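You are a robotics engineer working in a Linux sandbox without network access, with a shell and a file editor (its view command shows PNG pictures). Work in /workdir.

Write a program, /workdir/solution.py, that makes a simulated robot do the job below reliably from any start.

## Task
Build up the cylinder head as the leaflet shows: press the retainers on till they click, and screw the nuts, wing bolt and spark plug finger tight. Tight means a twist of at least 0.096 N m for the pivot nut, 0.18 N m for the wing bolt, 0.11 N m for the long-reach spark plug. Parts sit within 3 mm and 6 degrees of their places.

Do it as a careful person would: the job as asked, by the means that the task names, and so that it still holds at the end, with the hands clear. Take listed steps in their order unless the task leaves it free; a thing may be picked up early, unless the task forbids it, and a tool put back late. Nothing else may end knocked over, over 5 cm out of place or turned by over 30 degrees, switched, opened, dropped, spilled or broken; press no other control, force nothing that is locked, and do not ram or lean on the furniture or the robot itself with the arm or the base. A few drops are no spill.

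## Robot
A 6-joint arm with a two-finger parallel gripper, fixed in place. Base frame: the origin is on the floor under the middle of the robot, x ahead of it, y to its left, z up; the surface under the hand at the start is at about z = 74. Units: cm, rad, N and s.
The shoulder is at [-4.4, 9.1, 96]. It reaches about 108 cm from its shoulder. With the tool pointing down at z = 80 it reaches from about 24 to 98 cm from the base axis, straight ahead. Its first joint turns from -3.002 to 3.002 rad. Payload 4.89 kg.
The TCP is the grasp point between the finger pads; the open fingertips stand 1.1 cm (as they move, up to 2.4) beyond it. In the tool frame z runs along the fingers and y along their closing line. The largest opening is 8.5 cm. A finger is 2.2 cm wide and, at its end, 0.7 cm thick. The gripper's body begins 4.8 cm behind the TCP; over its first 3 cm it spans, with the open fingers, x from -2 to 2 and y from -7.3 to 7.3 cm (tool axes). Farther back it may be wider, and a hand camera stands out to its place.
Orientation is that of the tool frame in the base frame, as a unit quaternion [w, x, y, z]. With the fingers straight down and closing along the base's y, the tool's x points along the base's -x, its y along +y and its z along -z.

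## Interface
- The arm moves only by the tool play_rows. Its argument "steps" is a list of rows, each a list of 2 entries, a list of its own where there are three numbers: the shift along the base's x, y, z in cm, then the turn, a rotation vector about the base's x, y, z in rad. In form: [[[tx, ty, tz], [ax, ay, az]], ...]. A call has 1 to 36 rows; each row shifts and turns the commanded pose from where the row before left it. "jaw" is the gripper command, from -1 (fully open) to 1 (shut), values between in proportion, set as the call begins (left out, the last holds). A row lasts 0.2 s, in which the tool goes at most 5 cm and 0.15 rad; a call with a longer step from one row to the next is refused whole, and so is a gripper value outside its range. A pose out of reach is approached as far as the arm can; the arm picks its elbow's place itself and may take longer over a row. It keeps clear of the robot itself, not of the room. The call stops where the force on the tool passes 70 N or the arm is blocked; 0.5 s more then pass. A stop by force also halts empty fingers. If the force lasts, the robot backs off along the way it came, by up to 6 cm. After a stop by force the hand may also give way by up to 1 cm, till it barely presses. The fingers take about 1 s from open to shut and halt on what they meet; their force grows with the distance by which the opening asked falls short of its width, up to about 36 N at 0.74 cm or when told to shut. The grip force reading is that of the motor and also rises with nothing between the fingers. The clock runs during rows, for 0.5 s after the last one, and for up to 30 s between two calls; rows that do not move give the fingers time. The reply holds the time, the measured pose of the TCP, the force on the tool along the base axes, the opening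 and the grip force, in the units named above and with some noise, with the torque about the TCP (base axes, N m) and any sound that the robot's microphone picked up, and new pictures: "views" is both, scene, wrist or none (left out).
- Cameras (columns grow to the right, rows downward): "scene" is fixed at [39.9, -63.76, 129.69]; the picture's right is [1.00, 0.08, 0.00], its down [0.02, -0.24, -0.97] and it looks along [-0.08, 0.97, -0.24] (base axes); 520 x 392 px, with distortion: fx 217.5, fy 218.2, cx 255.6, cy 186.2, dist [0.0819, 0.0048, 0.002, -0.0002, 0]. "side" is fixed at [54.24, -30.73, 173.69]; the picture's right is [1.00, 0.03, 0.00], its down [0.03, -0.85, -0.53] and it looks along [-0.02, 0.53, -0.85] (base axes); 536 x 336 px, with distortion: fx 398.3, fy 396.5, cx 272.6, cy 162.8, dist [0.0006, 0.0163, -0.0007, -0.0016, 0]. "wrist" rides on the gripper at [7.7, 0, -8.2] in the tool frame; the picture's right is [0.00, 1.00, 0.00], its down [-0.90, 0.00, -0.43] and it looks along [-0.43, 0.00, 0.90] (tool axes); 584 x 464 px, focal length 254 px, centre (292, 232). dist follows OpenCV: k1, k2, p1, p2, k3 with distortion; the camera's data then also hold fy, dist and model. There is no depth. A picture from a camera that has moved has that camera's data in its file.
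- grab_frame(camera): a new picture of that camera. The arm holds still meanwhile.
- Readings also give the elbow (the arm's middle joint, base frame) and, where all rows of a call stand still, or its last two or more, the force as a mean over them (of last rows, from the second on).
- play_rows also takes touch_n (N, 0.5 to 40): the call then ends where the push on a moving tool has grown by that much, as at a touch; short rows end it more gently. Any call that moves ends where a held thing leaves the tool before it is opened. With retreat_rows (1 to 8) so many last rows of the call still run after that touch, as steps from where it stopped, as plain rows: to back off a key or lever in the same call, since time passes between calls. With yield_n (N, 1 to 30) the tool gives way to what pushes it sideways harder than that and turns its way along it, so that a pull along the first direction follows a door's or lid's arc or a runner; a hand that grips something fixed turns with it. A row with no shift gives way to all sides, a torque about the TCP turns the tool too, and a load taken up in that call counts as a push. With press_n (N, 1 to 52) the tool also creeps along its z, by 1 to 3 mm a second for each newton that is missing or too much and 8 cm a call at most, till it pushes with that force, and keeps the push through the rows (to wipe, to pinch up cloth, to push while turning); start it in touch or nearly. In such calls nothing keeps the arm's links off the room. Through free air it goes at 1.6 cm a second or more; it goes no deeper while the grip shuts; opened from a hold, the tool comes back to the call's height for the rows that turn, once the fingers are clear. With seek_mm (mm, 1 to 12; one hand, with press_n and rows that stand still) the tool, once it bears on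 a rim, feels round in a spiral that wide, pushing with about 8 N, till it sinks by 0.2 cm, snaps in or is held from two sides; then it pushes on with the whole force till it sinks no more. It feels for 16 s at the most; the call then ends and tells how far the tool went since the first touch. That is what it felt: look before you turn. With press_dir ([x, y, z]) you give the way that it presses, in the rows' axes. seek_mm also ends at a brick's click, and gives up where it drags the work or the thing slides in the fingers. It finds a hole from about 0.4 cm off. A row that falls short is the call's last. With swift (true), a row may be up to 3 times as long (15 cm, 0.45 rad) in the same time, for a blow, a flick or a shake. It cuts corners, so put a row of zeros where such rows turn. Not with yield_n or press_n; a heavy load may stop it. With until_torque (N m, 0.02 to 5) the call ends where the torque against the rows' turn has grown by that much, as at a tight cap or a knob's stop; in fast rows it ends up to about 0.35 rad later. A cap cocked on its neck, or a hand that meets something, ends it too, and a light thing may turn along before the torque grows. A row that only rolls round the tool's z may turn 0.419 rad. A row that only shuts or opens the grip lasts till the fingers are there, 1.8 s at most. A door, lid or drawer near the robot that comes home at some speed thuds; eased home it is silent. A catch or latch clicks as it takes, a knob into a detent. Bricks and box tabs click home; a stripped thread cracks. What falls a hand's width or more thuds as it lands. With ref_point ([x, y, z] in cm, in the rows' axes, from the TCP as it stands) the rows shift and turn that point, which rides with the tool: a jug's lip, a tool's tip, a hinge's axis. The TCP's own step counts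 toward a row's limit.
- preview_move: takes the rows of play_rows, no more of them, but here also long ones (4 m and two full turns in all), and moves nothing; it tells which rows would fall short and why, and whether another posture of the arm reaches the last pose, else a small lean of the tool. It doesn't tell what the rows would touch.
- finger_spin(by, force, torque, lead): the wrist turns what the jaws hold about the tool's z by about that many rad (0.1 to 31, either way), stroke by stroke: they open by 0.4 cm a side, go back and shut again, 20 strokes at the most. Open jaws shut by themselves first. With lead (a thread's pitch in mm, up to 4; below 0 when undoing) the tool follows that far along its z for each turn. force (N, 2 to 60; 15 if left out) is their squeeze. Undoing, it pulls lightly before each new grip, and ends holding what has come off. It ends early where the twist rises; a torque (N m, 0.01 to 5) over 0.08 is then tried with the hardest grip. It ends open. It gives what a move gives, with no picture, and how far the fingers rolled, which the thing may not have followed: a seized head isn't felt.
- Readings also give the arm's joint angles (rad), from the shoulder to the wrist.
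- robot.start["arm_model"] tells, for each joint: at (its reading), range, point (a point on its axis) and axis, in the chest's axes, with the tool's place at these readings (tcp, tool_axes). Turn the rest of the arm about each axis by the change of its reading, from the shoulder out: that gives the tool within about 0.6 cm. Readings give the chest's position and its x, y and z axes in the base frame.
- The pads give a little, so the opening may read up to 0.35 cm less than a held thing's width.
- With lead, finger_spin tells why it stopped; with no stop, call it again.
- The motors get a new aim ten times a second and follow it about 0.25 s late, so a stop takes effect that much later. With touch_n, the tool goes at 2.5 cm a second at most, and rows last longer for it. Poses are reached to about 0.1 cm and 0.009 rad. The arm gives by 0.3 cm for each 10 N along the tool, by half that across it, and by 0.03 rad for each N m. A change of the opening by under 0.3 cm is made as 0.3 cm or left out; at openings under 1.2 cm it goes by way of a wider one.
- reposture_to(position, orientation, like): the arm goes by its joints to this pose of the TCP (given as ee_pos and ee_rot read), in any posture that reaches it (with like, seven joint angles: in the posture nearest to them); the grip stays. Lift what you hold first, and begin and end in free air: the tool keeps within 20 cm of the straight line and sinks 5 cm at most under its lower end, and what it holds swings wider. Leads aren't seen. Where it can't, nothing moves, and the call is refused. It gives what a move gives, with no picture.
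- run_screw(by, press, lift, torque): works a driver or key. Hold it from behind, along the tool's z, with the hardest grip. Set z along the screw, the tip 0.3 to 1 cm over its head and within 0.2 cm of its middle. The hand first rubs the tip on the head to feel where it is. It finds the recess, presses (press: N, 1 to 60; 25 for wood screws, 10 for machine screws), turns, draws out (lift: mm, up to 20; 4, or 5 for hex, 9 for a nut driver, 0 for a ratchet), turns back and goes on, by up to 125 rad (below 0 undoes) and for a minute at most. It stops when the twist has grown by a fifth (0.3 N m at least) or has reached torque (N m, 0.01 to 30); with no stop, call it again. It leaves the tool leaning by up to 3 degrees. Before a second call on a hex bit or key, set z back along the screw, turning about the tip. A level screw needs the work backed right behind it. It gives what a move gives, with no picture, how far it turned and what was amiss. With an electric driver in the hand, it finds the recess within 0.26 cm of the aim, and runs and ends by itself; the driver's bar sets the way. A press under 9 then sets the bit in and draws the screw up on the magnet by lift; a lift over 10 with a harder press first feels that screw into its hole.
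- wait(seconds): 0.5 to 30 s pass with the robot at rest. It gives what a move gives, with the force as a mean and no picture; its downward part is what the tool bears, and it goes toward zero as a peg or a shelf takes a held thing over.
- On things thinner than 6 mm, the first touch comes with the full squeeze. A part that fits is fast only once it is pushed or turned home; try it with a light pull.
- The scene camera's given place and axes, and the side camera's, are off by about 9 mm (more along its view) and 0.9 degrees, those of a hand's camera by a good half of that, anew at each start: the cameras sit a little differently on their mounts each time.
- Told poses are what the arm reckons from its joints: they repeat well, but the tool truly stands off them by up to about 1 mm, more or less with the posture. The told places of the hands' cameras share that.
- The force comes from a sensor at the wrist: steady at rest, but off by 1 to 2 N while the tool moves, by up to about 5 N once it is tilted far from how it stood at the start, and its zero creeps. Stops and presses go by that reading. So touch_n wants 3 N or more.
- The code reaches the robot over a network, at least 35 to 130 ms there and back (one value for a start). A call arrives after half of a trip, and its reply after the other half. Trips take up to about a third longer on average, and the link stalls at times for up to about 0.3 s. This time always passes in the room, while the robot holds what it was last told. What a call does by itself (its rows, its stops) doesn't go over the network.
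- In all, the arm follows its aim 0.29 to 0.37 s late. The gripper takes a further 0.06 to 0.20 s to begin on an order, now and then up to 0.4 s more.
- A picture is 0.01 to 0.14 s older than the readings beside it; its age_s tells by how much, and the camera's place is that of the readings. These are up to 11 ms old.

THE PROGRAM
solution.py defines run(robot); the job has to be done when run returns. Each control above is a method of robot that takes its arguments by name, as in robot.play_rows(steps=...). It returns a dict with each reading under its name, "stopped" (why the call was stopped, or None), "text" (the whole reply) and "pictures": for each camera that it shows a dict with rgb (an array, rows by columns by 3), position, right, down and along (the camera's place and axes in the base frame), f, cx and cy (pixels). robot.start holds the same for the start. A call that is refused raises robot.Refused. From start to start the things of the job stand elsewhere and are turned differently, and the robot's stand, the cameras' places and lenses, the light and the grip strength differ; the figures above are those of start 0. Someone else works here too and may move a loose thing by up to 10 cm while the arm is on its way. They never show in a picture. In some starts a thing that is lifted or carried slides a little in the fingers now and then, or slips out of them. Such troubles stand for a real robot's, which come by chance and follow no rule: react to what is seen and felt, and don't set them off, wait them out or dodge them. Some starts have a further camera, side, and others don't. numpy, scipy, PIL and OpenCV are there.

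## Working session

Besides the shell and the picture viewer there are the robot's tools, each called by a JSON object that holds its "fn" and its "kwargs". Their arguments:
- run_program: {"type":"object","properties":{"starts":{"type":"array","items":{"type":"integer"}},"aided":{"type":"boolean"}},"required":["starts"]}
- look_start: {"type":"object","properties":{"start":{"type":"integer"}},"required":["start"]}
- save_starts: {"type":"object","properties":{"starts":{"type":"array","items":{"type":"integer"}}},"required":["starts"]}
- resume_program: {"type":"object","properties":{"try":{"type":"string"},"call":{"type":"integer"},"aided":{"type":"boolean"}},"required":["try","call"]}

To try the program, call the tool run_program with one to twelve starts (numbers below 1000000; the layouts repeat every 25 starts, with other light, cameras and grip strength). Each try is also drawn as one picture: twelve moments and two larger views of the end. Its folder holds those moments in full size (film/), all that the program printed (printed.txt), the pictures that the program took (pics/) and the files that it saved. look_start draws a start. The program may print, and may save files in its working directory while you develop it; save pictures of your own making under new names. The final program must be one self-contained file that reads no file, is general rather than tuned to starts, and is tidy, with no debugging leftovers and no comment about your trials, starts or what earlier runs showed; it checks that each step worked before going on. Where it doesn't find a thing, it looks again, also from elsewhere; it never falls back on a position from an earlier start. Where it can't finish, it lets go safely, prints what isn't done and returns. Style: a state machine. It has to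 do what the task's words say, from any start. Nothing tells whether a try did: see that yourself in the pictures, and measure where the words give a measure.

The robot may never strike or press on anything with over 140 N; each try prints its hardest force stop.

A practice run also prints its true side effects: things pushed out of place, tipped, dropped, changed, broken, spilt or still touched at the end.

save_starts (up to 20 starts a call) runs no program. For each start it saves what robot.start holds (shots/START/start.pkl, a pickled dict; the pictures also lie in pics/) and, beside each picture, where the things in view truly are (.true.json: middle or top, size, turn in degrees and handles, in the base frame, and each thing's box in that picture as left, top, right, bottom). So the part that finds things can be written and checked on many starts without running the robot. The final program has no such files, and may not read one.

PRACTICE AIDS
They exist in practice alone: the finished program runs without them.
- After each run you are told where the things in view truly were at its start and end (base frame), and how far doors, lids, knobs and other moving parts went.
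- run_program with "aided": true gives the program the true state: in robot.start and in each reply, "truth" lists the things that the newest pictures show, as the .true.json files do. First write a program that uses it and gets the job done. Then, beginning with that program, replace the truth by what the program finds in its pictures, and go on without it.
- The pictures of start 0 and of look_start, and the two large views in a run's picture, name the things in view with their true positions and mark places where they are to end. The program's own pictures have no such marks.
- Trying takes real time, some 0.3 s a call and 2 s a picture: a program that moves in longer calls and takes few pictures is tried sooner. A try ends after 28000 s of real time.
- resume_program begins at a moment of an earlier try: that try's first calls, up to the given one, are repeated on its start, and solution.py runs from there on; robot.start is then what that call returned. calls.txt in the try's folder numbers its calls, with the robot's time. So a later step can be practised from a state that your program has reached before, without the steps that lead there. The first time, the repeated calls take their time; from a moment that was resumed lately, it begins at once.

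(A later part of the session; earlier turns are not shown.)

View /tmp/a.png

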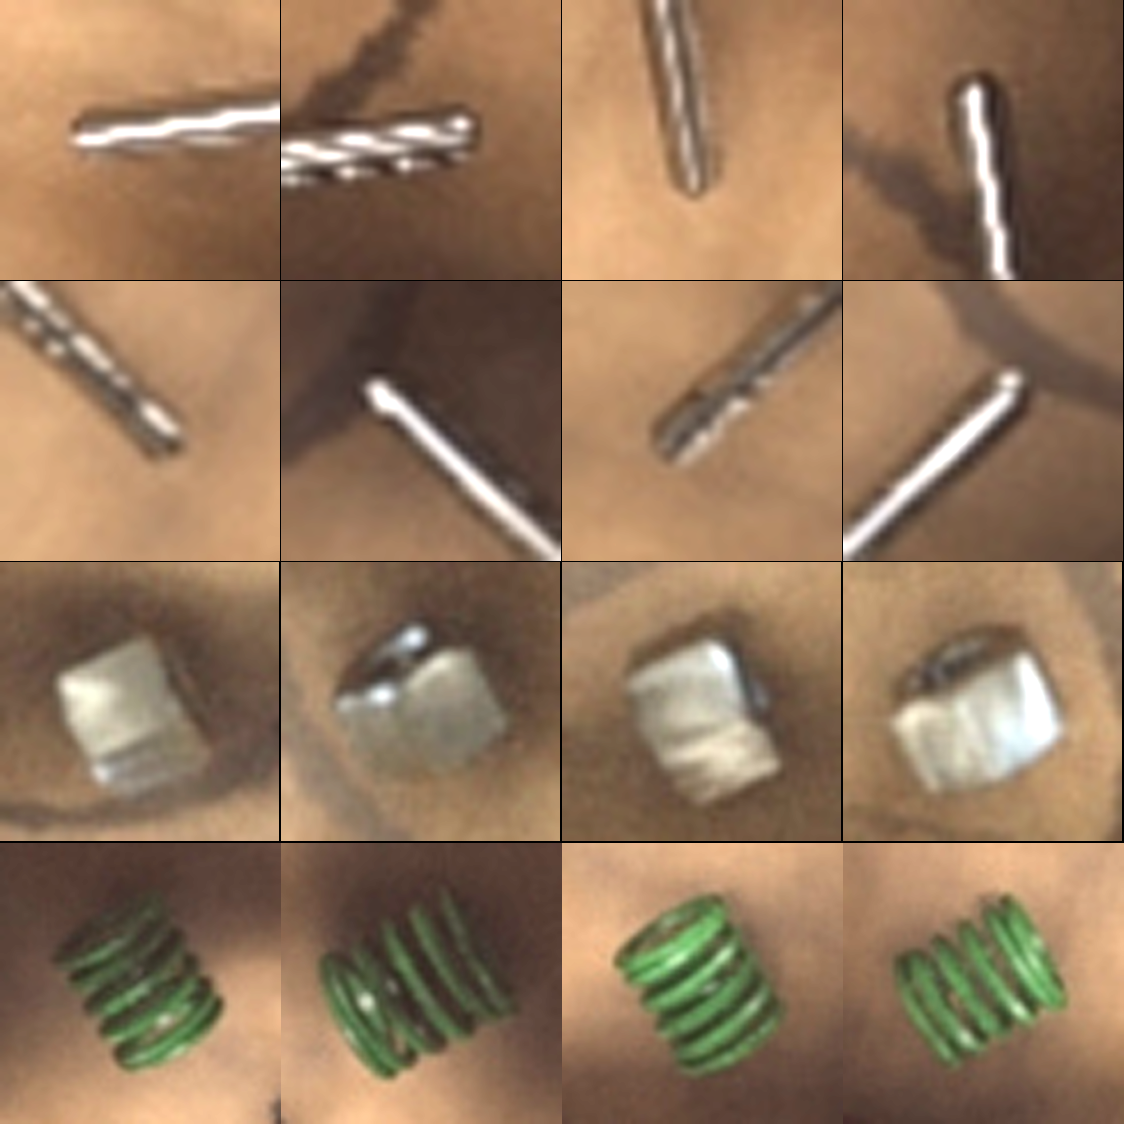

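```bash
cd /workdir && ls && wc -l src/* && cat dev/build.sh && cat src/10_geometry.py src/20_arm.py
```

```text
dev
pics
runs
shots
solution.py
src
start0
   131 src/10_geometry.py
   185 src/20_arm.py
   305 src/30_bench.py
   339 src/40_planner.py
   268 src/50_vision.py
   106 src/55_search.py
    72 src/57_change.py
   203 src/58_eyes.py
   573 src/60_job.py
  2182 total
#!/bin/bash
# build.sh final | build.sh [kind,kind,...] [drop kinds] [chance] [late]
cd /workdir
if [ "$1" = final ]; then cat src/[1-9]*.py > solution.py; else (cat src/[1-9]*.py dev/aidlib.py; echo "ONLY='$1'.split(',') if '$1' else None"; cat dev/log.py; if [ -n "$2" ]; then echo "DROP='$2'; CHANCE=${3:-1}; LATE=${4:-0}; MOST_SETBACKS=9"; cat dev/drop.py; fi) > solution.py; fi
python -c "import ast;ast.parse(open('solution.py').read())" && python -m pyflakes solution.py 2>/dev/null | head; wc -l solution.py
"""Builds up a cylinder head as its leaflet shows, guided by the wrist camera and by touch.

Lengths are in cm and angles in rad. A pose is a 4 x 4 matrix in the robot's base frame.
"""
import collections
import contextlib
import copy
import enum
import itertools

import cv2
import numpy as np
from scipy import fft
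from scipy.ndimage import distance_transform_edt, maximum_filter1d
from scipy.optimize import least_squares
from scipy.spatial.transform import Rotation

# ---------------------------------------------------------------------------------------------
# Poses
# ---------------------------------------------------------------------------------------------

DEG = np.pi / 180
FULL = 2 * np.pi
UP = np.array([0.0, 0.0, 1.0])


def frame(rotation=None, origin=(0, 0, 0)):
    pose = np.eye(4)
    if rotation is not None:
        pose[:3, :3] = rotation
    pose[:3, 3] = origin
    return pose


def rot(vector):
    return cv2.Rodrigues(np.asarray(vector, float))[0]


def rotvec(rotation):
    return Rotation.from_matrix(rotation).as_rotvec()


def level(x, y, z, yaw=0.0):
    """An upright pose."""
    return frame(rot(yaw * UP), (x, y, z))


def shifted(pose, shift):
    return frame(pose[:3, :3], pose[:3, 3] + shift)


def turned(pose, vector, pivot):
    """The pose turned by a rotation vector about a point."""
    rotation = rot(vector)
    return frame(rotation @ pose[:3, :3], pivot + rotation @ (pose[:3, 3] - pivot))


def inverse(pose):
    return frame(pose[:3, :3].T, -pose[:3, :3].T @ pose[:3, 3])


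def apply(pose, points):
    return np.asarray(points, float) @ pose[:3, :3].T + pose[:3, 3]


def apply_each(poses, points):
    return points @ poses[:, :3, :3].transpose(0, 2, 1) + poses[:, None, :3, 3]


def unit(vectors):
    return vectors / np.maximum(np.linalg.norm(vectors, axis=-1, keepdims=True), 1e-9)


def wrap(angle):
    return (angle + np.pi) % (2 * np.pi) - np.pi


def azimuth(vector):
    return np.arctan2(vector[1], vector[0])


def heading(angle):
    return np.array([np.cos(angle), np.sin(angle), 0.0])


def swing(source, target):
    """The smallest rotation vector that takes one unit vector to another."""
    axis = np.cross(source, target)
    return unit(axis) * np.arctan2(np.linalg.norm(axis), np.dot(source, target))


def gap(a, b):
    """The level distance between two poses."""
    return np.hypot(*(a[:2, 3] - b[:2, 3]))


def hand(yaw, lean=0.0, roll=0.0):
    """A tool orientation: fingers down and closing along y, then leant about the closing line
    (camera upward if positive), rolled across it and turned about the vertical."""
    return rot(yaw * UP) @ rot([roll, 0, 0]) @ rot([0, lean, 0]) @ np.diag([-1.0, 1.0, -1.0])


def tilt_and_yaw(pose):
    tilt = swing(-UP, pose[:3, 2])
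    return tilt, azimuth(-(rot(-tilt) @ pose[:3, 0]))


def line(a, b, step, angle=0.1):
    """Poses from a (left out) to b along a straight line, for small changes of orientation."""
    shift, turn = b[:3, 3] - a[:3, 3], rotvec(b[:3, :3] @ a[:3, :3].T)
    count = int(max(1, np.ceil(np.linalg.norm(shift) / step), np.ceil(np.linalg.norm(turn) / angle)))
    return [frame(rot(turn * s) @ a[:3, :3], a[:3, 3] + shift * s)
            for s in np.arange(1, count + 1) / count]


class Setback(Exception):
    """A step did not go as planned; the job tries again from a safe state."""


class NoWay(Setback):
    """The arm cannot get to a pose without touching something."""


class Missed(Setback):
    """The held part did not find its way in."""


class Slip(Setback):
    """The held part left the fingers."""


# ---------------------------------------------------------------------------------------------
# The arm
# ---------------------------------------------------------------------------------------------

MAX_OPENING = 8.5
PAD_HALF_WIDTH = 1.1
PAD_THICKNESS = 0.7
ROLL_LIMIT = 2.88
TOUCH = 4.0
FIRM_TOUCH = 9.0
CAMERA_PLACE = np.array([7.7, 0.0, -8.2])
STILL = [[0.0, 0.0, 0.0], [0.0, 0.0, 0.0]]


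def fingertip(opening):
    """How far the fingertips stand beyond the TCP."""
    return np.interp(opening, [0, 1, 2, 3, 4, 5, 7, 8.5],
                     [2.41, 2.45, 2.44, 2.36, 2.25, 2.10, 1.63, 1.10])


def finger_balls(opening):
    """Balls (x, y, z, radius) in the tool frame that cover the fingers and their links."""
    tip, half = fingertip(opening), opening / 2
    balls = []
    for back, thickness in ((0, 0.7), (0.7, 1.1), (1.5, 1.1), (2.3, 1.2), (3.1, 1.3), (3.9, 1.7)):
        balls += [(x, half + y, tip - back, 0.0)
                  for x in np.linspace(-PAD_HALF_WIDTH, PAD_HALF_WIDTH, 5) for y in (0, thickness)]
    share = opening / MAX_OPENING
    outer = np.linspace((half + 2.5, tip - 5.1), (5.5 + 0.9 * share, -6.8 - 1.5 * share), 6)
    inner = np.linspace((0.9, half + 0.9, tip - 4.6), (1.35, 1.3, -8.2), 5)
    balls += [(x, y, z, 0.85) for y, z in outer for x in (-0.7, 0.7)]
    balls += [(side * x, y, z, 0.8) for x, y, z in inner for side in (-1, 1)]
    balls = np.array(balls)
    return np.vstack([balls, balls * [1, -1, 1, 1]])


BODY_BALLS = np.array(
    [(0, y, -7.0, 2.3) for y in (-3.6, -1.8, 0, 1.8, 3.6)]
    + [(0, 0, z, 4.4) for z in np.arange(-9.5, -20, -2.0)]
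    + [(0, 0, z, 5.2) for z in (-21, -24, -27)]
    + [(8.5, 0, -9.7, 3.2), (5.5, 0, -11, 2.4)])


class Kinematics:
    """Closed-form joint angles of the arm in the posture that it starts in."""

    def __init__(self, start):
        model = start["arm_model"]
        origin, axes = np.array(start["chest position"]), np.array(start["chest axes"])
        points = origin + np.array(model["point"]) @ axes
        joint_axes = np.array(model["axis"]) @ axes
        side = joint_axes[1]

        def span(a, b):
            return np.linalg.norm(np.cross(points[a] - points[b], side))

        self.base = points[0]
        self.upper, self.fore = span(3, 1), span(4, 3)
        self.fore_offset = (points[4] - points[0]) @ side
        self.offset = (points[6] - points[0]) @ side
        self.wrist = (points[5] - points[6]) @ joint_axes[5]
        self.tool = (origin + np.array(model["tcp"]) @ axes - points[5]) @ joint_axes[6]

    def solve(self, poses):
        """For each pose: is it well within reach, the first and last joint, and balls on the arm."""
        poses = np.asarray(poses).reshape(-1, 4, 4)
        across, along = poses[:, :3, 0], poses[:, :3, 2]
        centre = poses[:, :3, 3] - self.tool * along - self.base
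        radius = np.maximum(np.hypot(centre[:, 0], centre[:, 1]), self.offset)
        first = np.arctan2(centre[:, 1], centre[:, 0]) - np.arcsin(self.offset / radius)
        out = np.stack([np.cos(first), np.sin(first), 0 * first], 1)
        side = np.cross(UP, out)
        link = unit(np.cross(side, along))
        wrist = centre + self.wrist * link
        forward, height = (wrist * out).sum(1), wrist[:, 2]
        reach = np.hypot(forward, height)
        last = np.arctan2((np.cross(link, across) * along).sum(1), (link * across).sum(1))
        fine = ((reach < self.upper + self.fore - 0.6) & (reach > 19) & (forward > 10)
                & (abs(last) < ROLL_LIMIT) & (abs((side * along).sum(1)) < 0.9))
        cosine = (self.upper ** 2 + reach ** 2 - self.fore ** 2) / (2 * self.upper * reach)
        lift = (np.arctan2(forward, height) - np.arccos(np.clip(cosine, -1, 1)))[:, None]
        elbow = self.upper * (np.sin(lift) * out + np.cos(lift) * UP) + self.fore_offset * side
        fore_end = wrist + (self.fore_offset - self.offset) * side
        centres = [wrist, wrist + 2.5 * link, (wrist + centre) / 2, centre - 2.5 * link,
                   (wrist + fore_end) / 2, fore_end - 2 * side]
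        centres += [fore_end + share * (elbow - fore_end) for share in (0, 0.15, 0.3, 0.5)]
        return fine, first, last, np.stack(centres, 1) + self.base


class Arm:
    """Plays poses as rows and keeps the newest readings."""

    def __init__(self, robot):
        self.robot = robot
        self.kinematics = Kinematics(robot.start)
        self.sounds = []
        self.read(robot.start)
        self.opening = self.width

    def read(self, reply):
        w, x, y, z = reply["ee_rot"]
        self.reply = reply
        self.pose = frame(Rotation.from_quat([x, y, z, w]).as_matrix(), reply["ee_pos"])
        self.width, self.roll = reply["width"], reply["joint angles"][-1]
        self.torque = reply["torque"][2]
        self.force = np.array(reply.get("mean force", reply["wrist_force"]))
        self.sounds += [text for text in reply.get("text", "").splitlines() if text.startswith("heard")]

    def heard(self, sound):
        return any(sound in text for text in self.sounds)

    def call(self, rows, **options):
        """One call of play_rows. Tells whether it stopped early."""
        try:
            self.read(self.robot.play_rows(steps=rows, **options))
        except self.robot.Refused as refusal:
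            raise Setback(f"a move was refused: {refusal}") from refusal
        stopped = self.reply["stopped"] or ""
        if "left the tool" in stopped:
            raise Slip("the part slipped out of the fingers")
        if "out of reach" in self.reply["text"]:
            raise Setback("a pose was out of reach")
        return bool(stopped)

    def play(self, poses, rest=0, **options):
        """Goes through the poses, one to a row. Tells whether a touch or a twist ended the move."""
        rows, aim = [], self.pose
        for pose in poses:
            shift = np.round(pose[:3, 3] - aim[:3, 3], 2)
            turn = np.round(rotvec(pose[:3, :3] @ aim[:3, :3].T), 4)
            aim = frame(rot(turn) @ aim[:3, :3], aim[:3, 3] + shift)
            rows.append([shift.tolist(), turn.tolist()])
        rows += [STILL] * rest
        for first in range(0, len(rows), 36):
            if self.call(rows[first:first + 36], **options):
                if "touch_n" not in options and "until_torque" not in options:
                    raise Setback("the arm was stopped on its way")
                return True
        return False

    def go(self, pose, step=1.0, **options):
        return self.play(line(self.pose, pose, step), **options)

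    def slide(self, shift, step=1.0, **options):
        return self.go(shifted(self.pose, shift), step, **options)

    def feel(self, pose, step=0.12, force=TOUCH):
        """Creeps toward a pose. Tells whether it touched something on the way."""
        return self.go(pose, step, touch_n=force)

    def turn(self, angle, pivot, step, **options):
        """Turns the tool clockwise about a vertical axis."""
        angles = np.linspace(0, angle, int(abs(angle) / step) + 2)[1:]
        return self.play([turned(self.pose, -part * UP, pivot) for part in angles], **options)

    def rest(self, rows=3, **options):
        self.call([STILL] * rows, **options)

    def jaw(self, opening):
        """The gripper command for an opening."""
        self.opening = float(np.clip(opening, 0, MAX_OPENING))
        return 1 - 2 * self.opening / MAX_OPENING

    def set_jaws(self, opening):
        """Opens or shuts the fingers and waits till they stand still."""
        self.rest(1, jaw=self.jaw(opening))
        for _ in range(4):
            before = self.width
            if abs(before - self.opening) < 0.12:
                return
            self.rest(1)
            if abs(self.width - before) < 0.06:
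                return

    def twist(self, readings):
        """The torque about the vertical, at rest."""
        values = []
        for _ in range(readings):
            self.rest(1)
            values.append(self.torque)
        return np.mean(values)

    def picture(self):
        self.rest(1, views="wrist")
        return self.reply["pictures"]["wrist"]
```

```bash
cd /workdir && cat src/30_bench.py src/40_planner.py
```

```text
# ---------------------------------------------------------------------------------------------
# Shapes
# ---------------------------------------------------------------------------------------------


class Solid:
    """A convex body between two level outlines. The camera looks for its edges unless it is
    'plain'; a 'mark' is only a line on another body."""

    def __init__(self, bottom, top, z0, z1, role="body"):
        self.low = np.c_[bottom, np.full(len(bottom), z0)]
        self.high = np.c_[top, np.full(len(top), z1)]
        self.role = role
        self.round = False

    def moved(self, pose):
        self.low, self.high = apply(pose, self.low), apply(pose, self.high)
        return self

    def faces(self):
        """The normals of the sides, the bottom and the top, and a point on each."""
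        sides = unit(np.cross(np.roll(self.low, -1, 0) - self.low, self.high - self.low))
        up = unit(np.cross(self.low, np.roll(self.low, -1, 0)).sum(0))
        return np.vstack([sides, -up, up]), np.vstack([self.low, self.low[0], self.high[0]])

    def edges(self, spacing):
        """Rows of a point on an edge, the edge's direction and the normals of its two faces."""
        *sides, down, up = self.faces()[0]
        lines = []
        for k, side in enumerate(sides):
            following = (k + 1) % len(sides)
            lines.append((self.high[k], self.high[following], side, up))
            if self.role == "body":
                lines.append((self.low[k], self.low[following], side, down))
                lines.append((self.low[k], self.high[k], sides[k - 1], side))
        rows = []
        for a, b, first, second in lines:
            count = int(np.linalg.norm(b - a) / spacing + 0.7)
            rows += [(a + (b - a) * (k + 0.5) / count, unit(b - a), first, second) for k in range(count)]
        return rows


def polygon(width, sides):
    """The outline of a regular polygon, by its width across the flats."""
    angles = (np.arange(sides) + 0.5) * 2 * np.pi / sides
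    return width / 2 / np.cos(np.pi / sides) * np.c_[np.cos(angles), np.sin(angles)]


def oblong(half_x, half_y, corner=0.0):
    """The outline of a rectangle with rounded corners."""
    steps = np.linspace(0, np.pi / 2, 4) if corner else [0.0]
    return np.array([np.array([sx * (half_x - corner), sy * (half_y - corner)])
                     + corner * heading(k * np.pi / 2 + step)[:2]
                     for k, (sx, sy) in enumerate([(1, 1), (-1, 1), (-1, -1), (1, -1)]) for step in steps])


def prism(outline, z0, z1, at=(0, 0), role="body"):
    outline = np.add(outline, at)
    return Solid(outline, outline, z0, z1, role)


def drum(width, z0, z1, at=(0, 0), top=None, role="body"):
    sides = 20 if width > 1 else 16
    solid = Solid(polygon(width, sides) + at, polygon(top or width, sides) + at, z0, z1, role)
    solid.round = True
    return solid


def mark(outline, z, at=(0, 0)):
    return prism(outline, z - 0.01, z, at, "mark")


def hole(width, z, at=(0, 0)):
    return mark(polygon(width, 12 if width > 0.7 else 8), z, at)


class Shape:
    """Solids joined to one thing, with points along the edges that a camera can see of it."""

    def __init__(self, solids, spacing=0.25, margin=0.0):
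        self.margin = margin
        self.bodies = [solid for solid in solids if solid.role != "mark"]
        faces = [solid.faces() for solid in self.bodies]
        self.normals = np.vstack([normals for normals, _ in faces])
        self.offsets = np.concatenate([(normals * points).sum(1) for normals, points in faces])
        self.firsts = np.cumsum([0] + [len(normals) for normals, _ in faces[:-1]])
        self.corners = [np.vstack([solid.low, solid.high]) for solid in self.bodies]
        low = np.array([corners.min(0) for corners in self.corners])
        high = np.array([corners.max(0) for corners in self.corners])
        self.centres, self.halves = (low + high) / 2, (high - low) / 2
        self.round = np.array([solid.round for solid in self.bodies])
        self.middle = (low.min(0) + high.max(0)) / 2
        self.radius = np.linalg.norm(np.vstack(self.corners) - self.middle, axis=1).max()
        edges, marks = [np.array([row for solid in solids if solid.role == role
                                  for row in solid.edges(spacing)]).reshape(-1, 4, 3)
                        for role in ("body", "mark")]
        point, _, first, second = edges.transpose(1, 0, 2)
        buried = sum(self.contains(point + 0.02 * way) for way in (first + second, first - second, second - first))
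        self.edges = np.vstack([edges[buried % 2 == 0], marks])
        self.on_body = np.arange(len(self.edges)) < len(self.edges) - len(marks)

    def contains(self, points):
        heights = points @ self.normals.T - self.offsets
        return (np.maximum.reduceat(heights, self.firsts, 1) < 0).any(1)

    def hides(self, points, eye):
        """Whether the shape stands between each point and the eye."""
        near = points @ self.normals.T - self.offsets + 0.02
        far = eye @ self.normals.T - self.offsets + 0.02
        share = near / np.where(near == far, 1e-9, near - far)
        enter = np.where(near > 0, np.where(far > 0, 2, share), 0)
        leave = np.where(far > 0, share, 1)
        return (np.maximum.reduceat(enter, self.firsts, 1) < np.minimum.reduceat(leave, self.firsts, 1)).any(1)

    def outline(self, eye):
        """Which edge points show from the eye: creases, and the contours of round faces."""
        point, _, first, second = self.edges.transpose(1, 0, 2)
        a, b = ((eye - point) * first).sum(1) > 0, ((eye - point) * second).sum(1) > 0
        shown = np.flatnonzero(np.where((first * second).sum(1) > 0.8, a != b, a | b))
        return shown[~self.hides(point[shown], eye)]

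    def distance(self, points):
        """How far each point is from the boxes and drums round the bodies; negative inside."""
        offset = np.abs(points[..., None, :] - self.centres)
        excess = offset - self.halves
        radial = np.hypot(offset[..., 0], offset[..., 1]) - self.halves[:, 0]
        excess[..., 0] = np.where(self.round, radial, excess[..., 0])
        excess[..., 1] = np.where(self.round, -99, excess[..., 1])
        each = np.linalg.norm(np.maximum(excess, 0), axis=-1) + np.minimum(excess.max(-1), 0)
        return each.min(-1) - self.margin


# ---------------------------------------------------------------------------------------------
# What stands on the bench
# ---------------------------------------------------------------------------------------------

# The head's frame has its origin on the table under the centre post, x toward the valves and the
# plug hole toward -y. A part's frame has its origin at the end that goes on first and its z upward
# when fitted; a rocker's x points to its tapered end.
SIDES = (-2.6, 2.6)
VALVE_X, SOCKET_X = 2.6, -2.4
PLUG_HOLE = (0.0, -9.0)
STUD_TOP = 16.0
RACK_HOLES = {"rod": [(0, 7.45), (0, 2.95)], "bolt": [(0, -2.03)], "plug": [(0, -7.32)]}
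STAND_HEIGHT = 1.4
LEAFLET_SLOPE = 54 * DEG
WING = np.array([(0.3, 8.2), (1.1, 8.2), (1.75, 8.95), (1.73, 9.72), (1.0, 9.76), (0.3, 9.05)])
STANDING = frame()
ON_EDGE = frame(rot([np.pi / 2, 0, 0]))

SHAPES = {
    "spring": Shape([drum(2.21, 0, 2.37), hole(1.68, 2.37)]),
    "retainer": Shape([drum(1.7, 0, 0.3, role="plain"), drum(2.31, 0.3, 1.07), hole(0.7, 1.07)]),
    "nut": Shape([prism(polygon(1.66, 6), 0.03, 1.14), hole(0.95, 1.2), hole(1.6, 1.2)]),
    "rod": Shape([drum(0.55, 0.2, 10.25)], 0.32),
    "rocker": Shape([drum(1.87, 0, 1.33), drum(1.5, 0, 1.33, (-2.42, 0)), hole(0.97, 1.33),
                     prism([(-2.42, -0.74), (0, -0.74), (0, 0.74), (-2.42, 0.74)], 0, 1.33),
                     prism([(0, -0.85), (3.13, -0.41), (3.13, 0.41), (0, 0.85)], 0, 1.33)]),
    "gasket": Shape([prism(oblong(0.35, 5.3), 0, 0.27, (x, 0), "plain") for x in (-5.03, 5.03)]
                    + [prism(oblong(4.9, 0.35), 0, 0.27, (0, y), "plain") for y in (-5.45, 5.45)]
                    + [mark(oblong(5.39, 5.8, 0.8), 0.28), mark(oblong(4.68, 5.09, 0.55), 0.28)], 0.45),
    "cover": Shape([Solid(oblong(5.36, 5.76, 0.7), oblong(4.74, 5.14, 0.7), 0, 6.5),
                    prism(oblong(1.68, 2.3, 0.6), 6.5, 8.07), hole(0.7, 8.07)], 0.35),
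    "bolt": Shape([drum(0.58, 0, 7.75), drum(1.62, 7.75, 7.95), drum(1.06, 7.95, 9.0)]
                  + [prism(WING, -0.2, 0.2).moved(level(0, 0, 0, yaw) @ ON_EDGE) for yaw in (0, np.pi)]),
    "plug": Shape([drum(1.35, 0, 1.87), drum(1.92, 1.87, 2.95), prism(polygon(2.1, 6), 2.95, 4.02),
                   drum(1.3, 4.02, 7.2, top=1.02), drum(0.45, 7.2, 8.1)]),
    "head": Shape([prism(oblong(7, 10), 0, 0.65, (0, -2.2)),
                   prism(oblong(5.1, 5.5, 1), 0.65, 9.4, role="plain"),
                   prism(oblong(5.38, 5.78), 9.4, 10.03), drum(1.78, 10.03, 12.03), hole(1.3, 12.03),
                   mark(oblong(4.62, 5.02, 0.5), 10.7), mark(oblong(4.42, 4.82, 0.3), 10.7),
                   prism(oblong(3.2, 3.2), 0.65, 6, (0, -8.2), "plain"),
                   prism(oblong(1.9, 2.9), 6, 8.47, (0, -7.9), "plain"), hole(1.5, 8.47, PLUG_HOLE),
                   prism(oblong(3, 1.5), 2.5, 8.5, (0, 6.5), "plain")]
                  + [drum(1.1, 0.65, 1.2, (x, y), role="plain") for x in (-6.1, 6.1) for y in (-11.15, 6.8)]
                  + [solid for y in SIDES for solid in (
                      drum(1.3, 10, 10.55, (SOCKET_X, y), role="plain"), hole(1.0, 10.6, (SOCKET_X, y)),
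                      drum(1.4, 10, 13.6, (0, y), role="plain"), drum(0.78, 13.6, STUD_TOP, (0, y)),
                      drum(0.6, 10, 13.5, (VALVE_X, y), role="plain"))], 0.3),
    "rack": Shape([prism(oblong(1.67, 9.46), 0, 3), hole(0.72, 3, *RACK_HOLES["bolt"]),
                   hole(1.5, 3, *RACK_HOLES["plug"])], 0.3),
    "stand": Shape([prism(oblong(6, 4.3), 0, STAND_HEIGHT, role="plain")]),
    "leaflet": Shape([prism(oblong(16.4, 21), -25, 0, (16.4, 0), "plain"),
                      mark(oblong(16.4, 21), 0.01, (16.4, 0))], 1.0, margin=0.5),
}
NAMES = {"spring": "valve spring", "retainer": "spring retainer", "rod": "push rod", "rocker": "rocker arm",
         "nut": "pivot nut", "gasket": "cover gasket", "cover": "rocker cover", "bolt": "wing bolt",
         "plug": "spark plug"}
SHAFTS = ("rod", "bolt", "plug")
REVERSIBLE = ("spring", "rod", "rocker", "nut", "gasket")


def grounded(kind, rotation, lift=0.0):
    """The pose in which a part, turned so, just touches the ground."""
    return frame(rotation, (lift - (np.vstack(SHAPES[kind].corners) @ rotation[2]).min()) * UP)


def lying(kind, roll=0.0, lift=0.0):
    """A part's pose on its side, with its top end toward +x. The bolt rests on its collar."""
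    pitch = 4.8 * DEG if kind == "bolt" else 0.0
    return grounded(kind, rot([0, np.pi / 2 - pitch, 0]) @ rot(roll * UP), lift)


def overturned(kind):
    return grounded(kind, rot([np.pi, 0, 0]))


class Thing:
    """Something on the bench. It is askew if it need not lie flat on the table."""

    def __init__(self, kind, pose, shape=None, askew=False):
        self.kind, self.pose = kind, pose
        self.shape = shape or SHAPES[kind]
        self.fitted, self.askew = False, askew
        self.failed_grasps = []

    @property
    def middle(self):
        return apply(self.pose, self.shape.middle)

    @property
    def upright(self):
        return self.pose[2, 2] > 0.95

    @property
    def on_its_side(self):
        return abs(self.pose[2, 2]) < 0.7

    @property
    def upside_down(self):
        return self.pose[2, 2] <= -0.7

    @property
    def roll(self):
        """How a thing on its side is turned about its own axis."""
        return azimuth(self.pose[2, :2] * (-1, 1))

    @property
    def bottom(self):
        return apply(self.pose, np.vstack(self.shape.corners))[:, 2].min()

    @property
    def top(self):
        return apply(self.pose, np.vstack(self.shape.corners))[:, 2].max()

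    def points(self):
        """Points all over the thing's bodies, in its own frame."""
        return np.vstack([np.linspace(solid.low, solid.high, int(np.ptp(corners[:, 2]) / 1.5) + 2)
                          [:, ::4 if solid.round else 1].reshape(-1, 3)
                          for solid, corners in zip(self.shape.bodies, self.shape.corners)])

    def distance(self, points):
        return self.shape.distance(apply(inverse(self.pose), points))

    def hides(self, points, eye):
        back = inverse(self.pose)
        return self.shape.hides(apply(back, points), apply(back, eye))


class Bench:
    """The table's height, the things found on it and the outline of the area that they cover."""

    def __init__(self, table):
        self.table = table
        self.things, self.unseen, self.mirages = [], [], []
        self.area = None

    def all(self, kind):
        return [thing for thing in self.things if thing.kind == kind]

    def loose(self, kind):
        return [thing for thing in self.all(kind) if not thing.fitted]

    @property
    def head(self):
        return self.all("head")[0]

    def outline_area(self):
        """Notes the area among the things, which is sure to be on the table."""
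        spots = [thing.pose[:2, 3] for thing in self.things]
        self.area = cv2.convexHull(np.array(spots, np.float32))

    def room_round(self, thing):
        """How near the thing comes to another one; negative if they overlap."""
        return self.distance(apply(thing.pose, thing.points()), [thing, *self.unseen]).min()

    def admits(self, thing):
        """Whether the thing can be where it seems to be. A shaft may stand in a hole, and other
        parts may sit round the head's studs."""
        if thing.kind in SHAFTS and thing.upright:
            return True
        apart = self.distance(thing.middle[None], [thing, *self.all("head"), *self.unseen])[0]
        return (apart > 0.15 and self.room_round(thing) > -0.55 and thing.bottom > self.table - 0.4
                and all(np.linalg.norm(thing.middle - point) > 1.5 for point in self.mirages))

    def distance(self, points, skip=(), limit=9.0):
        """How far each point is from the nearest thing, up to a limit."""
        nearest = np.full(np.shape(points)[:-1], limit)
        for thing in self.things + self.unseen:
            if thing not in skip:
                close = np.linalg.norm(points - thing.middle, axis=-1) < thing.shape.radius + limit
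                nearest[close] = np.minimum(nearest[close], thing.distance(points[close]))
        return nearest


# ---------------------------------------------------------------------------------------------
# Planning: clearance, routes, grasps and places
# ---------------------------------------------------------------------------------------------

ARM_RADIUS = 5.5
TRAVEL_MARGINS = (1.8, 1.0)
CARRY_HEIGHT = 4.3
DETOUR = 16.0
STEEPEST = 2.5
LEAST_ROOM = 0.2
BRUSHING = -0.35
APPROACH = 5.0
HOVER = 1.6
RETREAT = 3.5
LET_GO = 0.1
EASY = 2.5
# How the hand may stand to a part, in degrees. A slant is a lean over a lying part's top end, and
< truncated lines 323-397 >
..._(self, arm, bench):
        self.arm, self.bench = arm, bench
        self.kinematics = arm.kinematics

    def clearance(self, poses, opening, skip=(), load=None):
        """For each tool pose the room round the robot and the points it carries (tool frame);
        far below zero if the arm does not reach it."""
        poses = np.asarray(poses).reshape(-1, 4, 4)
        balls = [finger_balls(opening), BODY_BALLS]
        if load is not None:
            balls.append(np.c_[load, np.zeros(len(load))])
        balls = np.vstack(balls)
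        fine, _, _, links = self.kinematics.solve(poses)
        room = np.full(len(poses), -99.0)
        if fine.any():
            points = np.concatenate([apply_each(poses[fine], balls[:, :3]), links[fine]], 1)
            radii = np.r_[balls[:, 3], np.full(links.shape[1], ARM_RADIUS)]
            over_table = points[..., 2] - self.bench.table + np.where(radii == 0, 0.6, 0)
            room[fine] = (np.minimum(self.bench.distance(points, skip), over_table) - radii).min(1)
        return room

    def room(self, poses, opening, skip, offsets, least=LEAST_ROOM):
        """For each tool pose the least room on the way to it, given as (rise, retreat) offsets."""
        room = np.full(len(poses), 99.0)
        for rise, retreat in offsets:
            alive = np.flatnonzero(room > least)
            if not len(alive):
                break
            way = [shifted(poses[k], rise * UP - retreat * poses[k][:3, 2]) for k in alive]
            room[alive] = np.minimum(room[alive], self.clearance(way, opening, skip))
        return room

    def sweep(self, a, b, track, step):
        """Poses from a to b over a track of points, with the wrist rolling the way that it can."""
        _, first, last, _ = self.kinematics.solve([a, b])
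        (tilt_a, yaw_a), (tilt_b, yaw_b) = tilt_and_yaw(a), tilt_and_yaw(b)
        natural = (first[1] - first[0]) - (last[1] - last[0])
        turn, tilt = natural + wrap(yaw_b - yaw_a - natural), tilt_b - tilt_a
        points = np.vstack([a[:3, 3], *track, b[:3, 3]])
        lengths = np.r_[0, np.cumsum(np.linalg.norm(np.diff(points, axis=0), axis=1) + 1e-6)]
        count = max(1, lengths[-1] / step, (abs(turn) + np.linalg.norm(tilt)) / 0.1)
        shares = np.linspace(0, 1, int(np.ceil(count)) + 1)
        points = np.transpose([np.interp(shares * lengths[-1], lengths, axis) for axis in points.T])
        bearings = np.arctan2(points[:, 1], points[:, 0]) - azimuth(points[0])
        yaws = yaw_a + bearings + shares * (turn - bearings[-1])
        return np.array([frame(rot(tilt_a + share * tilt) @ hand(yaw), point)
                         for share, yaw, point in zip(shares, yaws, points)])

    def tracks(self, a, b):
        """Tracks from a to b: straight, bent toward the robot, and round the head from all sides."""
        start, goal = a[:3, 3], b[:3, 3]
        yield []
        for pull in (8, 18):
            yield [end - pull * heading(azimuth(end)) for end in (start, goal)]
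        for head in self.bench.all("head"):
            centre = np.r_[head.middle[:2], start[2]]
            first, radius = azimuth(start - centre), np.linalg.norm(start - centre)
            for bearing in azimuth(head.pose[:3, 0]) + np.arange(8) * np.pi / 4:
                yield [centre + (radius + share * (DETOUR - radius)) * heading(first + share * wrap(bearing - first))
                       for share in np.linspace(0.2, 1, 5)]

    def raised(self, poses, margin, opening, skip, load):
        """The poses, lifted so far that they pass over all things; None if the arm can't do that."""
        poses, blocked = poses.copy(), np.arange(len(poses))
        for _ in range(30):
            room = self.clearance(poses[blocked], opening, skip, load)
            blocked = blocked[room < margin]
            if not len(blocked) or room.min() < -90:
                break
            poses[blocked, 2, 3] += 1.2
        if len(blocked):
            return None
        heights = maximum_filter1d(poses[:, 2, 3], 3) if load is not None else poses[:, 2, 3]
        apart = np.linalg.norm(poses[:, None, :2, 3] - poses[:, :2, 3], axis=2)
        poses[:, 2, 3] = (heights - STEEPEST * np.maximum(apart - 2, 0)).max(1)
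        return poses if self.kinematics.solve(poses)[0].all() else None

    def fall_risk(self, poses, load):
        """How much harm it would do if the load slipped somewhere on the way."""
        points = apply_each(poses, load)
        below = points.mean(1) * [1, 1, 0] + (self.bench.table + 5) * UP
        over_head = self.bench.head.distance(below) < np.ptp(load[:, :2], axis=0).min() / 2 + 1.5
        harm = 1 + 0.15 * (points[..., 2].min(1) - self.bench.table) + 8 * over_head
        return np.linalg.norm(np.diff(poses[:, :3, 3], axis=0), axis=1) @ harm[1:]

    def route(self, goal, opening, skip=(), load=None):
        """Rows' poses from where the arm is to the goal. A load is carried low, and beside the head
        for as long as can be."""
        start = self.arm.pose
        step = 4.0 if load is None else 2.5
        tight = np.minimum(LEAST_ROOM, self.clearance([start, goal], opening, skip, load) - 0.1).clip(-1)
        for margin in TRAVEL_MARGINS:
            ways = []
            for track in self.tracks(start, goal):
                poses = self.sweep(start, goal, track, step)
                if load is not None:
                    lowest = apply_each(poses, load)[..., 2].min(1)
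                    poses[1:-1, 2, 3] += self.bench.table + CARRY_HEIGHT - lowest[1:-1]
                poses = self.raised(poses, margin, opening, skip, load)
                if poses is not None and all(
                        self.clearance(line(end, corner, 1.5), opening, skip, load).min() >= least
                        for end, corner, least in zip((start, goal), poses[[0, -1]], tight)):
                    ways.append(poses)
                    if load is None:
                        break
            if ways:
                way = ways[0] if load is None else min(ways, key=lambda poses: self.fall_risk(poses, load))
                corners = [start, *way[:1].repeat(1 + (way[0, 2, 3] > start[2, 3]), 0), *way[1:]]
                corners += [way[-1], goal] if way[-1, 2, 3] > goal[2, 3] else []
                return [pose for a, b in zip(corners, corners[1:]) for pose in line(a, b, step + 0.5, 0.145)]
        raise NoWay("there is no free way for the arm")

    def viewpoint(self, point, yaw):
        """A tool pose with the camera at the point or as near to it as there is room, else the present one."""
        changes = itertools.product(range(-30, 49, 3), (0, 3, 7, 12), (0, 30, -30, 70, -70))
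        for pull, rise, turn in sorted(changes, key=lambda k: max(k[0], -3 * k[0]) + k[1] + abs(k[2]) / 6):
            rotation = hand(yaw + turn * DEG)
            origin = point - rotation @ CAMERA_PLACE
            pose = frame(rotation, origin + rise * UP - pull * heading(azimuth(origin)))
            if self.clearance([pose], MAX_OPENING)[0] > 2.5:
                return pose
        return self.arm.pose

    def grasp_pose(self, part, hold, rotation, opening):
        """The tool pose that has the hold's point between the pads, as deep as is allowed. A point
        that lies low is taken by the lower corners of a leaning hand's pads."""
        point = apply(part.pose, hold.point)
        across, closing, along = rotation.T
        sine, cosine = abs(across[2]), -along[2]
        floor = max(part.bottom + hold.floor, self.bench.table + 0.05)
        height = point[2] - floor - (opening / 2 + PAD_THICKNESS) * abs(closing[2])
        inset = PAD_HALF_WIDTH - 0.6 * min(sine / 0.7, 1) * (part.kind in SHAFTS)
        depth = min(hold.depth, (height - inset * sine) / cosine)
        if depth < 0.2 and sine > 0.1:
            depth = min(0.2, height / (sine + cosine))
            inset = min(inset, (height - depth * cosine) / sine)
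        if depth < 0.13 or hold.end and hold.end * along @ part.pose[:3, 2] > -0.35:
            return None
        sideways = (PAD_HALF_WIDTH - inset) * np.sign(across[2])
        return frame(rotation, point + sideways * across - (fingertip(hold.width) - depth) * along)

    def hand_angles(self, part, hold, direct):
        """Yaws, leans and rolls of a hand that closes the way the hold asks, and how awkward each is."""
        axis = part.pose[:3, 2]
        if direct and part.on_its_side:
            return [(azimuth(axis) + np.pi * behind, (-slant if behind else slant) * DEG, 0, awkward + behind)
                    for slant, awkward in SLANTS.items() for behind in (0, 1)]
        if hold.closing is not None:
            closing = part.pose[:3, :3] @ hold.closing
            slope = np.arcsin(0.999 * closing[2]) if abs(closing[2]) > 0.15 else 0.0
            ways = [(azimuth(closing) - side * 90 * DEG, side * slope) for side in (-1, 1)]
        elif abs(axis[2]) < 0.95:
            ways = [(azimuth(axis) + turn, roll * DEG) for turn in (0, np.pi) for roll in ROLLS]
        else:
            ways = [(yaw * DEG, 0.0) for yaw in range(0, 360, 15)]
        return [(yaw, lean * DEG, roll, (abs(lean) + 2 * abs(roll) / DEG) / 15)
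                for yaw, roll in ways for lean in ((0,) if direct else LEANS) if abs(roll) < 50 * DEG]

    def grasp_options(self, part, direct, spares):
        """All grasps that suit the part's shape, whatever stands round it."""
        posture = "askew" if part.askew else "lying" if part.on_its_side else "upright" if part.upright else "upset"
        for rank, hold in enumerate(HOLDS[part.kind]):
            if direct and hold.fits != posture:
                continue
            for (*angles, awkward), spare in itertools.product(self.hand_angles(part, hold, direct), spares):
                opening = min(hold.width + spare, MAX_OPENING)
                pose = self.grasp_pose(part, hold, hand(*angles), opening)
                if pose is not None:
                    awkward += 3 * sum(len(line(pose, failed, 0.5)) < 3 for failed in part.failed_grasps)
                    awkward += 0.2 * rank * (not direct) + (hold.fits not in (posture, None)) + (spare < 1)
                    yield Grasp(pose, hold, opening, awkward)

    def grasps(self, part, direct, least=LEAST_ROOM):
        """The grasps that have room, best first. A direct one lets the part be fitted from it."""
        options = list(self.grasp_options(part, direct, (1.6, 0.8) if least > 0 else (0.55,)))
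        skip = [part] + (self.bench.all("stand") if part.kind == "gasket" else [])
        found = []
        for opening in {grasp.opening for grasp in options}:
            group = [grasp for grasp in options if grasp.opening == opening]
            poses = [grasp.pose for grasp in group]
            room = self.room(poses, opening, skip, [(0, 0), (1.5, 0), (3, 0), (APPROACH, 0)], least)
            for grasp, spare, roll in zip(group, room, self.kinematics.solve(poses)[2]):
                if spare > least:
                    grasp.cost += 4 * max(0, 0.7 - spare)
                    found.append((grasp.cost + 0.15 * abs(roll - self.arm.roll), grasp))
        return [grasp for _, grasp in sorted(found, key=lambda entry: entry[0])]

    def easy_grasps(self, part):
        return [grasp for grasp in self.grasps(part, True)[:12] if grasp.cost < EASY]

    def placements(self, part, grasp, held, place):
        """The poses of the part in the place that leave the hand room, the best first."""
        tools = [pose @ inverse(held) for pose in place.poses]
        way = [(0, 0), (0, RETREAT / 2), (0, RETREAT), (place.clear / 2, 0), (place.clear + HOVER, 0)]
        room = self.room(tools, grasp.release, [part], way)
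        cost = 4 * np.maximum(0, 0.8 - room) + 0.3 * abs(self.kinematics.solve(tools)[2])
        return [place.poses[k] for k in np.argsort(cost) if room[k] > LEAST_ROOM]

    def choose(self, part, grasps, places):
        """The first of the places that one of the grasps can bring the part to, and that grasp."""
        for place in places:
            for grasp in grasps:
                held = inverse(grasp.pose) @ part.pose
                if place.pose[2, :3] @ held[2, :3] < -0.15 and self.placements(part, grasp, held, place):
                    return grasp, place
        return None

    def free_spots(self, radius, near, skip=()):
        """Points on the table, in easy reach and among the things on it, with room round them."""
        grid = apply(self.bench.head.pose, [(x, y, 0) for x in range(-30, 16, 3) for y in range(-45, 24, 3)])
        grid = grid[[cv2.pointPolygonTest(self.bench.area, tuple(point[:2]), True) > 1 for point in grid]]
        room = self.bench.distance(grid + 0.5 * UP, skip, radius + 8) - radius
        cost = np.linalg.norm(grid - near, axis=1) - 4 * room + 2 * abs(np.hypot(*grid.T[:2]) - 62).clip(12)
        spots = []
        for point in grid[np.argsort(cost)][room[np.argsort(cost)] > 2]:
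            if all(np.linalg.norm(point - spot) > 6 for spot in spots):
                spots.append(point)
        return spots[:5]

    def rests(self, part, righting=True):
        """Places on the table for the part: as it lies, or a quarter turn nearer to upright."""
        if part.kind in SHAFTS:
            rolls = [np.sign(part.roll) * 90 * DEG] * (part.kind == "bolt") + [part.roll]
            rests = [lying(part.kind, roll) for roll in rolls]
        elif part.upside_down:
            rests = [lying(part.kind, k * 90 * DEG) for k in range(4)] if righting else [overturned(part.kind)]
        else:
            rests = [lying(part.kind, part.roll) if part.on_its_side and not righting else STANDING]
        spots = self.free_spots(part.shape.radius, part.middle, [part])
        for spot, turn, rest in itertools.product(spots, range(0, 360, 30), rests):
            centred = shifted(rest, -apply(rest, part.shape.middle) * [1, 1, 0])
            yaw = azimuth(self.bench.head.pose[:3, 0]) + turn * DEG
            yield Place("table", level(*(spot + LET_GO * UP), yaw) @ centred, FULL, 2.0, 0.6, 1.0)

    def choose_rest(self, part, grasps, goals, righting=True):
        """A grasp and a place on the table from where the part can be brought to one of the goals."""
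        former, tried = (part.pose, part.askew), 0
        for place in self.rests(part, righting) if grasps else ():
            found = self.choose(part, grasps, [place])
            if found:
                part.pose, part.askew = shifted(place.pose, -LET_GO * UP), False
                ready = part.upright or part.kind in SHAFTS
                handy = (self.choose(part, self.easy_grasps(part), goals) if ready
                         else self.choose_rest(part, self.grasps(part, False), goals))
                (part.pose, part.askew), tried = former, tried + (not ready)
                if handy or tried > 8:
                    return handy and found
        return None
```

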